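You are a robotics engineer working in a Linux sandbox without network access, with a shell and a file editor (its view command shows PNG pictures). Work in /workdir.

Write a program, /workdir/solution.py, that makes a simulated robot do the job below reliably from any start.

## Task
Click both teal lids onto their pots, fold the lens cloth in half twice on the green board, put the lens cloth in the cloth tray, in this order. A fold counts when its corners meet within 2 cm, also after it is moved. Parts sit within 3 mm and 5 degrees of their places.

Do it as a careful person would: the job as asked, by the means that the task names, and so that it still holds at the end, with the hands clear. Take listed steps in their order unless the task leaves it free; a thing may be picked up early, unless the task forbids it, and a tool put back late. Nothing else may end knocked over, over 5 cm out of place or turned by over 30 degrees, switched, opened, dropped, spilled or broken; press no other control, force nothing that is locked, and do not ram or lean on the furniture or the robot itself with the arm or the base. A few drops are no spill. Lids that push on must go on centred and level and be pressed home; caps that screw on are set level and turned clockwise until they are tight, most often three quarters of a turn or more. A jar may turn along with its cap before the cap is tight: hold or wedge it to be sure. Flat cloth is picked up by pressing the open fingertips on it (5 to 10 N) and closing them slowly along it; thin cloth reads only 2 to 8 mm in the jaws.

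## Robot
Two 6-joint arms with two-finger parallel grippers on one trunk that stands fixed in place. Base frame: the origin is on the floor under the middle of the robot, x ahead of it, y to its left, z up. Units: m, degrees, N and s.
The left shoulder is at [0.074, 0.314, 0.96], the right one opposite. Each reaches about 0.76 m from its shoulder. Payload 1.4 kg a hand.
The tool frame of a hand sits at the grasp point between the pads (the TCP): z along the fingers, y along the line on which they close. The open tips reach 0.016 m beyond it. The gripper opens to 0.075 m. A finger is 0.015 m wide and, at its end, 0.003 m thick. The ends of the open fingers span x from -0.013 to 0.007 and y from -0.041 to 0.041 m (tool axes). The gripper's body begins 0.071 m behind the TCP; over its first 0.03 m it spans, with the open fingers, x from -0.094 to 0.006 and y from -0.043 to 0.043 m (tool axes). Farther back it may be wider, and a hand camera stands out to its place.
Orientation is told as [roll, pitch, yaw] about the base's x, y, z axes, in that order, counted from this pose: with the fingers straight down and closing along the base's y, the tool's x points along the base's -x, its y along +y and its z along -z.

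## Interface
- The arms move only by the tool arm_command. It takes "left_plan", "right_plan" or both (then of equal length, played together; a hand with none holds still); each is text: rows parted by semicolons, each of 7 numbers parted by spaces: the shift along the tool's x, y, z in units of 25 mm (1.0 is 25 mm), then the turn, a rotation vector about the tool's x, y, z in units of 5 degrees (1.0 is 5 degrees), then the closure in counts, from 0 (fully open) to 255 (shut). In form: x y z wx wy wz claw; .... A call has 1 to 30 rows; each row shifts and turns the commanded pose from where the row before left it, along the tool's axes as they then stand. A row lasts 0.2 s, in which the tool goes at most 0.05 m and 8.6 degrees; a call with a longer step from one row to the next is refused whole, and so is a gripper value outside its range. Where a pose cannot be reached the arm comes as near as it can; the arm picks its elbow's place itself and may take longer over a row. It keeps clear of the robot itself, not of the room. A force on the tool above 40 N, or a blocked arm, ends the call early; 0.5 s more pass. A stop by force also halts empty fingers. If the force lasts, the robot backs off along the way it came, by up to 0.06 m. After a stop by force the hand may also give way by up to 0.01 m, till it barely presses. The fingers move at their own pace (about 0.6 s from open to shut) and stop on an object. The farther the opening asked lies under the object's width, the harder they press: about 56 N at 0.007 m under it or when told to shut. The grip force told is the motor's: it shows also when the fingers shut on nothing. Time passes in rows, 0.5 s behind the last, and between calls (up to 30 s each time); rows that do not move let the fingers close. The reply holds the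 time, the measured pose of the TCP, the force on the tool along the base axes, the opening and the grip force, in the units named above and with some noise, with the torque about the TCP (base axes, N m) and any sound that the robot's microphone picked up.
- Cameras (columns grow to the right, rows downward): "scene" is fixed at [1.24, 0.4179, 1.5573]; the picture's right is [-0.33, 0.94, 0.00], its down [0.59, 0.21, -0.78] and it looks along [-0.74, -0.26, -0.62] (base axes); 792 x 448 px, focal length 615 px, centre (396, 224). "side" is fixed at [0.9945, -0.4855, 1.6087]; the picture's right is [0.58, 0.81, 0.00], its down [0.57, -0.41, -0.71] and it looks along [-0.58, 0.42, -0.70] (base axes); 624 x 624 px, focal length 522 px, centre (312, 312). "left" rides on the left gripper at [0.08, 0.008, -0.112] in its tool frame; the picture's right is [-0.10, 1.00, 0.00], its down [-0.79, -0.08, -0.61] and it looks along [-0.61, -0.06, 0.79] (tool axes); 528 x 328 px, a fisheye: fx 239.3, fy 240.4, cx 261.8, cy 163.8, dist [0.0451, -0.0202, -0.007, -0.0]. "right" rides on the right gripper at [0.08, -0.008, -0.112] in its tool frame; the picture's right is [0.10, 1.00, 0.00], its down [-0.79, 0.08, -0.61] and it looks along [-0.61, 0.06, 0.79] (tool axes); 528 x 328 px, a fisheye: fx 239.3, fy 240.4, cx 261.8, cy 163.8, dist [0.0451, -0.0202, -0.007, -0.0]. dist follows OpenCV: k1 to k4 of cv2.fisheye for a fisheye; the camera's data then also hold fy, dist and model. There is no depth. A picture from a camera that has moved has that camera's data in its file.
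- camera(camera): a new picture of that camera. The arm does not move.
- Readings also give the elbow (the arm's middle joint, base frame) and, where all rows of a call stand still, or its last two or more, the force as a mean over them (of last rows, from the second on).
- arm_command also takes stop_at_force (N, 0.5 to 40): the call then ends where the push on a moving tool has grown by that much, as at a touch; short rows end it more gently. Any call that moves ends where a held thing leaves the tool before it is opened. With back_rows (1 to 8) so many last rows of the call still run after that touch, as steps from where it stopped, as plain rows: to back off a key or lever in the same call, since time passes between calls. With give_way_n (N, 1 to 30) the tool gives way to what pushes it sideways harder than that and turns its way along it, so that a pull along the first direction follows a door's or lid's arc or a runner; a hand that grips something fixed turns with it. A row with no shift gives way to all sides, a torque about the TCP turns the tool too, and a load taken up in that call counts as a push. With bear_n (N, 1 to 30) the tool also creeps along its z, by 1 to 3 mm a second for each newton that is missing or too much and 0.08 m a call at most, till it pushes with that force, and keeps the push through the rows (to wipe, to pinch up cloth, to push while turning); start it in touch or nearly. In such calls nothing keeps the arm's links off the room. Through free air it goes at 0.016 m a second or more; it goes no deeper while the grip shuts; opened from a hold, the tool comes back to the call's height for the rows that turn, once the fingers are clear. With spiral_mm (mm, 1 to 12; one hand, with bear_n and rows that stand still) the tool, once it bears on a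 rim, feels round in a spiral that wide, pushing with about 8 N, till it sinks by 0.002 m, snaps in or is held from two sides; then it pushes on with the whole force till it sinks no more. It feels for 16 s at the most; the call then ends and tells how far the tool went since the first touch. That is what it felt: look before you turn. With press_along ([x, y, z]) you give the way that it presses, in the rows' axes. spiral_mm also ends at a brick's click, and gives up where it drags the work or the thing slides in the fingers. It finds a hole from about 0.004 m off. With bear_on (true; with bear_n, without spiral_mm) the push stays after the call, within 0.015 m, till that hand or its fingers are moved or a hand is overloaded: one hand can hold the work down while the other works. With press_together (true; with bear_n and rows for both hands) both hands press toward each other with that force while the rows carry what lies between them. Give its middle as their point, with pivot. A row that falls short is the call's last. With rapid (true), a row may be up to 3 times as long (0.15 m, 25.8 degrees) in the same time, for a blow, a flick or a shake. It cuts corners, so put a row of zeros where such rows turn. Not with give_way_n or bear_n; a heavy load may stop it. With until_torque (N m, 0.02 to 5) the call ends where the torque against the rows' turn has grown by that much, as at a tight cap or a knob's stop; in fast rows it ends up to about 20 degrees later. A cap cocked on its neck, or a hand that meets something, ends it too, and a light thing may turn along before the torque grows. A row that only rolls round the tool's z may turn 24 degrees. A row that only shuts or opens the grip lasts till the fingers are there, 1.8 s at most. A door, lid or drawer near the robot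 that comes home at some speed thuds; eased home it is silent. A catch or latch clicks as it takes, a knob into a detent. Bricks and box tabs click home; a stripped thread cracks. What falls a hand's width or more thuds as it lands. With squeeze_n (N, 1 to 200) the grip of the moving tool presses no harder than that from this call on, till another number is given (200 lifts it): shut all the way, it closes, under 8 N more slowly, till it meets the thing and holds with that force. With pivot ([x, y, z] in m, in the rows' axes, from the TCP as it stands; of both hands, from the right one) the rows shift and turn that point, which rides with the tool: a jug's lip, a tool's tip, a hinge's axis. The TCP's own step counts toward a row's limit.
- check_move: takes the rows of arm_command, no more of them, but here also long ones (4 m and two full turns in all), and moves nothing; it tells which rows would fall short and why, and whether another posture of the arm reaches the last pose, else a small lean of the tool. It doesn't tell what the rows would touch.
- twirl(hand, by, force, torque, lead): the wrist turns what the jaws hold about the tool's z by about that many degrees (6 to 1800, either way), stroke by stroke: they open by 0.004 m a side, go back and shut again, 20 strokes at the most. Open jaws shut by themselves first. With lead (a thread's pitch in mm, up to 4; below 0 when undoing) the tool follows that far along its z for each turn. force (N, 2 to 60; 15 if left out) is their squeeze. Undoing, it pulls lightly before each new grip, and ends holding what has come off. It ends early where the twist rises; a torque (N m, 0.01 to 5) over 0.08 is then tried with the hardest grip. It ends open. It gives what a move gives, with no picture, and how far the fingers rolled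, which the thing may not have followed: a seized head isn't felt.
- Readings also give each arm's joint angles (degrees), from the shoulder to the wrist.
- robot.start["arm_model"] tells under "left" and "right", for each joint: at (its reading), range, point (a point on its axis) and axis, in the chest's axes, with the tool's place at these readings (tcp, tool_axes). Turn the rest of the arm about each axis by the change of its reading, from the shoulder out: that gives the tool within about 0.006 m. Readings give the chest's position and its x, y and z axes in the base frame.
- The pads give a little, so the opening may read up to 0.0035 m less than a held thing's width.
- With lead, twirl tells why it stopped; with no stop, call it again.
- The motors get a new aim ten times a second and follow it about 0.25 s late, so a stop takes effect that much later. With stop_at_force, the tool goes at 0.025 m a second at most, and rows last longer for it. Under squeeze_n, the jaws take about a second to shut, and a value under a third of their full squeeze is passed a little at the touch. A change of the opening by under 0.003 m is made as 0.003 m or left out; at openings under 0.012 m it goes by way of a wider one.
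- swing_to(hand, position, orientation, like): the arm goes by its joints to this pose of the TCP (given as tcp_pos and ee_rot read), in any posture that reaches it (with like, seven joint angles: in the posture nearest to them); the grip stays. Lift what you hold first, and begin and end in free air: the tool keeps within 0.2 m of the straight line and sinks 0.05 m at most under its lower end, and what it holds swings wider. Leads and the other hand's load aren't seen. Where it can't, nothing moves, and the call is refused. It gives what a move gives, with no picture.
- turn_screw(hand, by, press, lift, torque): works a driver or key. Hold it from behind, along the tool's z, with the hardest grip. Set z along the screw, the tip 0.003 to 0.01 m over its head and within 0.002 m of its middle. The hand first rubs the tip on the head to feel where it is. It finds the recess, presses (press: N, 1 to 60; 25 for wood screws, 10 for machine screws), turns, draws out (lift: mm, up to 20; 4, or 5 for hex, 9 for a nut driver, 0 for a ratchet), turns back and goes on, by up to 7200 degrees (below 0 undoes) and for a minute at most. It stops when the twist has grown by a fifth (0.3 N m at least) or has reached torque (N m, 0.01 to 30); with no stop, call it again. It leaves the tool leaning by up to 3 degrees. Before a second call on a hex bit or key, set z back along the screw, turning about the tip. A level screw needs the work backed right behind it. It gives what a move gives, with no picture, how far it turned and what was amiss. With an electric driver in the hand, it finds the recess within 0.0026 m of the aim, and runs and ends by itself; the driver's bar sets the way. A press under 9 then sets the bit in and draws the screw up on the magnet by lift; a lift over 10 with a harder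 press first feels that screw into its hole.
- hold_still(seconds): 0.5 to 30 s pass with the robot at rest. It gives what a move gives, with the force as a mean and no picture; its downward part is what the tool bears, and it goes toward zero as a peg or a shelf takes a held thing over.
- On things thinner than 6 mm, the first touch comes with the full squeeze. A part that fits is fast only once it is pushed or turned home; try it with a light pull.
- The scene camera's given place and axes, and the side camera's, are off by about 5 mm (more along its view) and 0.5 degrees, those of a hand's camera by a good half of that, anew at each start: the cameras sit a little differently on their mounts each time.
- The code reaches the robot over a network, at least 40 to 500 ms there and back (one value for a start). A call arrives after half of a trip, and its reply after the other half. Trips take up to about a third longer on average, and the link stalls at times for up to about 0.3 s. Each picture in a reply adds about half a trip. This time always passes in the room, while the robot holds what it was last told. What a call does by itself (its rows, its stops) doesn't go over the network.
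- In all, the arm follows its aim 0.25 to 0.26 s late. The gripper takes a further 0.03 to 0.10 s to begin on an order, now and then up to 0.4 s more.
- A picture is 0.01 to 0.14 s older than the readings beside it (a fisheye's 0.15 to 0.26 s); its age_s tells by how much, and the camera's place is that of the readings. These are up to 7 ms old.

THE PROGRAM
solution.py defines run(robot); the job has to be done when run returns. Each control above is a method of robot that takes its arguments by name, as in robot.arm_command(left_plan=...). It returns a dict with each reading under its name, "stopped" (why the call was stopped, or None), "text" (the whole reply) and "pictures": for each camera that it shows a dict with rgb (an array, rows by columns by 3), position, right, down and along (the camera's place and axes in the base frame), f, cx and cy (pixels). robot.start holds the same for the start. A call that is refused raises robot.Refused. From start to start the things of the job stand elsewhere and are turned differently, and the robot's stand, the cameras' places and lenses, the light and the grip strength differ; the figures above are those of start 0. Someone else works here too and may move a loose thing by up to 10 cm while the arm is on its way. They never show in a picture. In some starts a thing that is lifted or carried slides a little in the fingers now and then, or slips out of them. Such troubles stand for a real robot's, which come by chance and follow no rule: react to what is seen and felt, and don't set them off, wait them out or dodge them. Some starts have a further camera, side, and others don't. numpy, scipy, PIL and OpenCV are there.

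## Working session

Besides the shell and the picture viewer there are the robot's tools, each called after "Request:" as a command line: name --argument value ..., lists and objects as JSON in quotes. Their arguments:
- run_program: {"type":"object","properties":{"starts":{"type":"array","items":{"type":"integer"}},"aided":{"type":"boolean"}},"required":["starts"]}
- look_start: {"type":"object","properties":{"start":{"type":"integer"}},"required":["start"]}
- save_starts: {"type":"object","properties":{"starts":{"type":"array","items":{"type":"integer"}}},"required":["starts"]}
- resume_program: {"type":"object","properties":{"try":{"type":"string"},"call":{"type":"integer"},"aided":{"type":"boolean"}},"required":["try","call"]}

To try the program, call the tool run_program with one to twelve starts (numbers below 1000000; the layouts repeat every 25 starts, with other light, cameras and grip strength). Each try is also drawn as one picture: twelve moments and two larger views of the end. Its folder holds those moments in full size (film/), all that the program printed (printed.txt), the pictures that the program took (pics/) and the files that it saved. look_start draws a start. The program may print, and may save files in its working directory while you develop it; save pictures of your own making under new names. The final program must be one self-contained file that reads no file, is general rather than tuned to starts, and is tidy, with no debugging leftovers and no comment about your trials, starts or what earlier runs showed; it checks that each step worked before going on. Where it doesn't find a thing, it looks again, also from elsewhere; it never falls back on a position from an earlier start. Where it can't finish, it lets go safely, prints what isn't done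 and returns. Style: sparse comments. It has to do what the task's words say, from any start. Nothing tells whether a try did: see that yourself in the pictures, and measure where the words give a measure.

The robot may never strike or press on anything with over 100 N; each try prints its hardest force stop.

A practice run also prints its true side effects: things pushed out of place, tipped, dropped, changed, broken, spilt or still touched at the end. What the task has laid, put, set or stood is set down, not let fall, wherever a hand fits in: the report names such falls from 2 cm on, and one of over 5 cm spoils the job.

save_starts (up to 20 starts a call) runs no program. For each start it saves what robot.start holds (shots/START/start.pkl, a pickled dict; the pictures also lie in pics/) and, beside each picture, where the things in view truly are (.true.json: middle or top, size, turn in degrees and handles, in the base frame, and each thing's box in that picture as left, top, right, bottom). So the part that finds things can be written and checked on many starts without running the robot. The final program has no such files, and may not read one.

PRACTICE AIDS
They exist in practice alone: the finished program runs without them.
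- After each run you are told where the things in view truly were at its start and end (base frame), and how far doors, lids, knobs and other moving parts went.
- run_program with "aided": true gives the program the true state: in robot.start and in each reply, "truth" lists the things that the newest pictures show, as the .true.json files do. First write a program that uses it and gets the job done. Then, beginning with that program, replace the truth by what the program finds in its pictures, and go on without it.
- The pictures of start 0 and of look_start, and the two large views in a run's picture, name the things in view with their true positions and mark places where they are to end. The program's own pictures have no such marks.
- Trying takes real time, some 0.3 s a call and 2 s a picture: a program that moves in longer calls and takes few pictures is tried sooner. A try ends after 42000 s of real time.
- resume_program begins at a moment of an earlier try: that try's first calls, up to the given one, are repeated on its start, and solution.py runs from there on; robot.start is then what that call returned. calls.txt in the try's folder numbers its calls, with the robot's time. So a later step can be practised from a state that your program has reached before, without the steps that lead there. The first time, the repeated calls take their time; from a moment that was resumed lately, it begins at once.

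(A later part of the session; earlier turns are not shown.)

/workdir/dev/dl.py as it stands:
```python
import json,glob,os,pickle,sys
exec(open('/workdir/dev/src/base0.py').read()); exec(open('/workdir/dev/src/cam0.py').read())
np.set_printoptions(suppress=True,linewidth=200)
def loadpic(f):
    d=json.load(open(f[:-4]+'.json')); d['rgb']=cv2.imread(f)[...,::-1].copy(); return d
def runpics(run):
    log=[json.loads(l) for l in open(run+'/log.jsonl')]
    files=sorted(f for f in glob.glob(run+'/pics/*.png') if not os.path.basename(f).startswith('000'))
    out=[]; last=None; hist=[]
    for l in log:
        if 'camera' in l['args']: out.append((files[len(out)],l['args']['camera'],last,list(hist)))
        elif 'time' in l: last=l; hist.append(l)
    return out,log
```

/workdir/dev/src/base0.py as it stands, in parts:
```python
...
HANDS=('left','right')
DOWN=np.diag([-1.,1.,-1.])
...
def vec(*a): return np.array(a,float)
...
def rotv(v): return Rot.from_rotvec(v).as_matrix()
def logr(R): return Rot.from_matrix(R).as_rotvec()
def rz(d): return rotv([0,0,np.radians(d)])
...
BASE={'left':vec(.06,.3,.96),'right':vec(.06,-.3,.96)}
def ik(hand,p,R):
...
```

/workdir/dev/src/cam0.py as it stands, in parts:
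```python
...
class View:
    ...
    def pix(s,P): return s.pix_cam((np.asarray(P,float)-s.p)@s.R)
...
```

```bash
cd /workdir/dev; cat > cal2.py <<'E'
exec(open('dl.py').read())
def fk(hand,q):
    q=np.radians(q); Rh=rotv([0,0,q[0]]); a2=q[1]; a3=q[1]+q[2]-np.radians(13.77); a4=q[1]+q[2]+q[3]
    dirv=lambda a:vec(np.sin(a),0,np.cos(a))
    S=vec(.02,0,0); E=S+.264*dirv(a2); J=E+.2522*dirv(a3); W=J+.074*dirv(a4)
    R=rotv([0,a4-np.pi,0])@rotv([q[4],0,0])@rotv([0,0,-q[5]])@DOWN
    return BASE[hand]+Rh@(W+R@vec(.044,0,.1667)),Rh@R,(S,E,J,W)
res=pickle.load(open('cal.pkl','rb'))
r=res[0]; q=ik(r['h'],r['p'],r['R'])[0]; print(fk(r['h'],q)[0]-r['p'],logr(fk(r['h'],q)[1]@r['R'].T))
for run in sorted({r['run'] for r in res}):
  for h in HANDS:
    S=[r for r in res if r['run']==run and r['h']==h and (r['cnt']>15).sum()>=3]
    for r in S:
        r['qq']=ik(h,r['p'],r['R'])[0]
        sg=np.array([-1 if h=='left' else 1,1,1,1,1,-1 if h=='left' else 1])
        r['dir']=np.clip((np.delete(r['q'],2)-np.delete(r['prev'],2))*sg/1.,-1,1)
    for name,use in (('off+mount',0),('+sag',1),('+sag+lash',2),('+sag+lash+board',3)):
        def fun(x,raw=False):
            out=[]
            for r in S:
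                q=r['qq']; p,R,(Sh,E,J,W)=fk(h,q); t=np.hypot(*(p-R[:,2]*.1-BASE[h])[:2])
                dq=x[:6].copy()
                if use>=1: dq[1]+=x[12]*((E[0]-Sh[0])*.5+(t-Sh[0])*.5); dq[2]+=x[13]*(t-E[0]); dq[3]+=x[14]*(t-J[0])
                if use>=2: dq+=x[15:21]*r['dir']
                p2,R2,_=fk(h,q+dq)
                cp=p2+R2@(R.T@(r['cp']-p)+x[6:9]/1000); cR=R2@rotv(np.radians(x[9:12]))@R.T@r['cR']
                tp=r['cp']+r['x'][:3]; tR=rotv(r['x'][3:])@r['cR']
                if use>=3:
                    c=vec(*r['B'][:2],0); tp=c+rz(x[21])@(tp-c)+vec(x[22],x[23],0)/1000; tR=rz(x[21])@tR
                out.append(np.r_[(cp-tp)*1000,np.degrees(logr(cR@tR.T))*4])
            out=np.array(out)
            return out if raw else np.r_[out.ravel(),x[:6]/4,x[6:9]/3,x[9:12]/.3,x[12:15]/10,x[15:21]/.5,x[21]/.3,x[22:24]/.4]
        x=least_squares(fun,np.zeros(24),loss='soft_l1').x; o=fun(x,True)
        print(run,h,name,len(S),'rms mm',np.round(o[:,:3].std(0),1),'deg',np.round(o[:,3:].std(0)/4,2))
        if use in(0,3): print('     off',np.round(x[:6],2),'mount',np.round(x[6:12],2),'sag',np.round(x[12:15],1),'lash',np.round(x[15:21],2),np.round(x[21:],2))
E
python3 cal2.py
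```

```text
[-0. -0.  0.] [-0.  0.  0.]
004_start0 left off+mount 20 rms mm [1.5 0.9 0.7] deg [0.13 0.14 0.18]
     off [ 0.32  0.93 -1.46  2.04  1.19 -1.28] mount [-3.67 -2.35  1.39 -0.01 -0.09  0.04] sag [0. 0. 0.] lash [0. 0. 0. 0. 0. 0.] [0. 0. 0.]
004_start0 left +sag 20 rms mm [1.3 0.8 0.6] deg [0.12 0.09 0.18]
004_start0 left +sag+lash 20 rms mm [1.3 0.8 0.6] deg [0.12 0.08 0.14]
004_start0 left +sag+lash+board 20 rms mm [1.2 0.8 0.6] deg [0.12 0.07 0.14]
     off [ 0.37  0.85 -2.85  2.04  1.09 -1.05] mount [-3.05 -2.18  1.29 -0.02 -0.08  0.03] sag [0.5 4.8 1. ] lash [-0.1   0.06  0.05  0.01 -0.05 -0.02] [-0.24 -0.17  0.17]Traceback (most recent call last):
  File "/workdir/dev/cal2.py", line 16, in <module>
    r['dir']=np.clip((np.delete(r['q'],2)-np.delete(r['prev'],2))*sg/1.,-1,1)
                                          ~~~~~~~~~^^^^^^^^^^^^^
    raise IndexError(
        f"index {obj} is out of bounds for axis {axis} with "
        f"size {N}")
IndexError: index 2 is out of bounds for axis 0 with size 1
```

```bash
cd /workdir/dev; sed -i "s/and (r\['cnt'\]>15).sum()>=3\]/and (r['cnt']>25).sum()>=4 and r['prev'] is not None]/" cal2.py; python3 cal2.py
```

```text
[-0. -0.  0.] [-0.  0.  0.]
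004_start0 left off+mount 8 rms mm [0.9 1.  0.7] deg [0.13 0.12 0.17]
     off [ 0.3   0.53 -1.06  1.98  1.22 -1.25] mount [-4.01 -2.56  2.32  0.02 -0.11  0.03] sag [0. 0. 0.] lash [0. 0. 0. 0. 0. 0.] [0. 0. 0.]
004_start0 left +sag 8 rms mm [0.8 0.9 0.6] deg [0.12 0.05 0.17]
004_start0 left +sag+lash 8 rms mm [0.6 1.  0.3] deg [0.16 0.06 0.08]
004_start0 left +sag+lash+board 8 rms mm [0.5 1.  0.3] deg [0.17 0.06 0.08]
     off [ 0.3   0.08 -1.56  2.01  1.17 -1.15] mount [-3.29 -2.24  2.38  0.02 -0.02  0.03] sag [2.1 1.1 1.7] lash [-0.12  0.05  0.2   0.09 -0.02  0.07] [-0.09 -0.01  0.03]
004_start0 right off+mount 14 rms mm [1.  1.4 0.8] deg [0.11 0.16 0.12]
     off [-0.93  0.78 -1.53  3.01  0.66 -4.87] mount [ 1.06 -2.62 -0.08  0.09 -0.14  0.02] sag [0. 0. 0.] lash [0. 0. 0. 0. 0. 0.] [0. 0. 0.]
004_start0 right +sag 14 rms mm [1.  1.3 0.7] deg [0.14 0.13 0.12]
004_start0 right +sag+lash 14 rms mm [0.8 1.1 0.8] deg [0.11 0.12 0.08]
004_start0 right +sag+lash+board 14 rms mm [0.8 0.8 0.8] deg [0.08 0.1  0.08]
     off [-0.73  0.47 -1.67  2.93  0.37 -4.35] mount [ 1.06 -2.68 -0.11  0.   -0.19  0.03] sag [1.2 0.7 2.3] lash [-0.12 -0.02  0.08  0.02 -0.03 -0.01] [-0.4  -0.25 -0.09]
004_start25 left off+mount 7 rms mm [0.7 0.6 0.7] deg [0.08 0.11 0.15]
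     off [ 0.31  0.45 -1.21  2.21  1.25 -1.47] mount [ 0.23  0.48 -2.17  0.11 -0.04 -0.02] sag [0. 0. 0.] lash [0. 0. 0. 0. 0. 0.] [0. 0. 0.]
004_start25 left +sag 7 rms mm [0.5 0.5 0.5] deg [0.07 0.05 0.15]
004_start25 left +sag+lash 7 rms mm [0.4 0.4 0.2] deg [0.05 0.02 0.09]
004_start25 left +sag+lash+board 7 rms mm [0.4 0.4 0.1] deg [0.05 0.02 0.09]
     off [ 0.32  0.05 -1.66  2.14  1.22 -1.44] mount [ 0.8   0.86 -2.3   0.11  0.04 -0.02] sag [2.  1.1 2.7] lash [-0.11  0.04  0.21  0.12 -0.04  0.05] [-0.06 -0.01  0.02]
004_start25 right off+mount 13 rms mm [0.9 1.4 0.8] deg [0.11 0.16 0.13]
     off [-0.88  0.82 -1.58  3.02  0.65 -4.99] mount [-0.7  -2.51  0.53 -0.03 -0.26  0.03] sag [0. 0. 0.] lash [0. 0. 0. 0. 0. 0.] [0. 0. 0.]
004_start25 right +sag 13 rms mm [0.9 1.4 0.7] deg [0.14 0.14 0.12]
004_start25 right +sag+lash 13 rms mm [0.6 1.1 0.8] deg [0.11 0.13 0.09]
004_start25 right +sag+lash+board 13 rms mm [0.6 0.9 0.8] deg [0.09 0.11 0.09]
     off [-0.7   0.63 -1.57  2.82  0.44 -4.58] mount [-0.56 -2.59 -0.17 -0.09 -0.28  0.03] sag [1.1 0.2 1.7] lash [-0.13 -0.04  0.09  0.02 -0.03 -0.  ] [-0.31 -0.22 -0.08]
004_start5 left off+mount 10 rms mm [0.6 0.6 0.7] deg [0.12 0.12 0.14]
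     off [ 0.22 -0.11 -0.11  1.08  0.07 -0.72] mount [ 0.2  -2.52  3.78  0.07 -0.34  0.04] sag [0. 0. 0.] lash [0. 0. 0. 0. 0. 0.] [0. 0. 0.]
004_start5 left +sag 10 rms mm [0.5 0.7 0.3] deg [0.09 0.12 0.13]
004_start5 left +sag+lash 10 rms mm [0.5 0.7 0.4] deg [0.07 0.08 0.1 ]
004_start5 left +sag+lash+board 10 rms mm [0.5 0.6 0.3] deg [0.04 0.06 0.1 ]
     off [ 0.26 -0.85 -0.81  1.18 -0.11 -0.55] mount [ 0.39 -2.19  4.48 -0.03 -0.3   0.04] sag [2.6 2.3 3.3] lash [-0.06  0.01  0.03  0.02 -0.1  -0.02] [-0.19  0.04 -0.  ]
004_start5 right off+mount 9 rms mm [1.2 0.7 0.3] deg [0.12 0.19 0.14]
     off [-0.77 -0.54  0.    0.9   0.96 -1.73] mount [-2.17 -0.63  1.52 -0.17 -0.34  0.01] sag [0. 0. 0.] lash [0. 0. 0. 0. 0. 0.] [0. 0. 0.]
004_start5 right +sag 9 rms mm [1.3 0.6 0.2] deg [0.13 0.13 0.13]
004_start5 right +sag+lash 9 rms mm [1.1 0.6 0.1] deg [0.13 0.11 0.07]
004_start5 right +sag+lash+board 9 rms mm [0.8 0.4 0.1] deg [0.1  0.05 0.08]
     off [-0.56 -0.81  0.38  0.85  0.58 -1.05] mount [-2.26 -0.4   1.02 -0.32 -0.41  0.01] sag [ 2.6 -1.5  2.2] lash [-0.08 -0.02  0.   -0.03 -0.03 -0.08] [-0.52  0.02  0.08]
```

```bash
cd /workdir/dev; cat > col1.py <<'E'
exec(open('dl.py').read())
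import matplotlib
E
python3 col1.py; cat > col1.py <<'E'
exec(open('dl.py').read())
rows={}
for s in range(40):
    d=pickle.load(open(f'../shots/{s}/start.pkl','rb')); T=json.load(open(f'../shots/{s}/pics/000_scene.true.json'))['things']
    g=lambda n:[t for t in T if t['name']==n and 'centre' in t]
    for c in('scene','side'):
        v=View(d['pictures'][c]); im=cv2.blur(v.rgb.astype(np.float32),(3,3))
        def col(P):
            uv=np.round(v.pix(np.atleast_2d(P))).astype(int); uv=np.clip(uv,0,[v.w-1,v.h-1]); return np.median(im[uv[:,1],uv[:,0]],0)
        B=np.array(g('green board')[0]['centre']); H=g('lens pad holder')[0]; cl=g('lens cloth')[0]
        grid=np.array([[x,y,0] for x in(-1,0,1) for y in(-1,0,1)])
        pot=np.array(H['centre'])+rz(H['yaw'])@vec(.04,0,.024)
        for n,P in dict(board=B+grid*.1,lid=np.array(g('teal lid')[0]['centre'])+[0,0,.006],cloth=np.array(cl['centre'])+grid*.02+[0,0,.01],pot=pot,tray=np.array(g('cloth tray')[0]['centre'])+grid*.05,wood=np.array([B+[.2,y,-.006] for y in(-.1,0,.1,.2,.4,.5)])).items():
            k=col(P)+4; rows.setdefault(n,[]).append([np.log(k[1]/k[0]),np.log(k[2]/k[1]),k[1]])
for n,r in rows.items():
    r=np.array(r); print(n,'a',np.round(np.percentile(r[:,0],[0,5,50,95,100]),2),'b',np.round(np.percentile(r[:,1],[0,5,50,95,100]),2),'G',np.round(np.percentile(r[:,2],[0,5,50,95,100])))
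    q=r-np.array(rows['board']); print('     rel board a',np.round(np.percentile(q[:,0],[0,5,50,95,100]),2),'b',np.round(np.percentile(q[:,1],[0,5,50,95,100]),2))
E
python3 col1.py; python3 -c "import numba" ; which gcc g++ cc; pip list 2>/dev/null | head -60
```

```text
board a [0.17 0.22 0.27 0.31 0.34] b [-0.19 -0.16 -0.11 -0.07 -0.05] G [ 92. 106. 132. 154. 173.]
     rel board a [0. 0. 0. 0. 0.] b [0. 0. 0. 0. 0.]
lid a [0.32 0.4  0.64 0.81 0.88] b [-0.13 -0.1  -0.05  0.    0.02] G [111. 131. 153. 191. 203.]
     rel board a [0.05 0.14 0.37 0.54 0.58] b [0.01 0.05 0.07 0.08 0.08]
cloth a [-0.25 -0.2  -0.16 -0.1  -0.08] b [-0.97 -0.9  -0.74 -0.58 -0.42] G [108. 112. 152. 183. 207.]
     rel board a [-0.48 -0.47 -0.43 -0.38 -0.36] b [-0.85 -0.77 -0.64 -0.45 -0.37]
pot a [-0.06 -0.04 -0.    0.02  0.06] b [-0.12 -0.08 -0.02  0.    0.01] G [181. 210. 248. 259. 259.]
     rel board a [-0.33 -0.31 -0.28 -0.23 -0.17] b [0.05 0.06 0.08 0.14 0.16]
tray a [-0.06 -0.03  0.01  0.05  0.09] b [-0.08 -0.05 -0.01  0.04  0.06] G [106. 114. 134. 169. 208.]
     rel board a [-0.3  -0.28 -0.26 -0.23 -0.21] b [0.1  0.1  0.11 0.12 0.13]
wood a [-0.27 -0.24 -0.18 -0.13 -0.08] b [-0.44 -0.42 -0.33 -0.24 -0.22] G [123. 133. 168. 196. 226.]
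     rel board a [-0.51 -0.5  -0.45 -0.4  -0.37] b [-0.3  -0.28 -0.22 -0.15 -0.14]Traceback (most recent call last):
  File "/workdir/dev/col1.py", line 2, in <module>
    import matplotlib
ModuleNotFoundError: No module named 'matplotlib'
Traceback (most recent call last):
  File "<string>", line 1, in <module>
    import numba
ModuleNotFoundError: No module named 'numba'
which: no gcc in (/usr/local/sbin:/usr/local/bin:/usr/sbin:/usr/bin:/sbin:/bin)
which: no g++ in (/usr/local/sbin:/usr/local/bin:/usr/sbin:/usr/bin:/sbin:/bin)
which: no cc in (/usr/local/sbin:/usr/local/bin:/usr/sbin:/usr/bin:/sbin:/bin)
```

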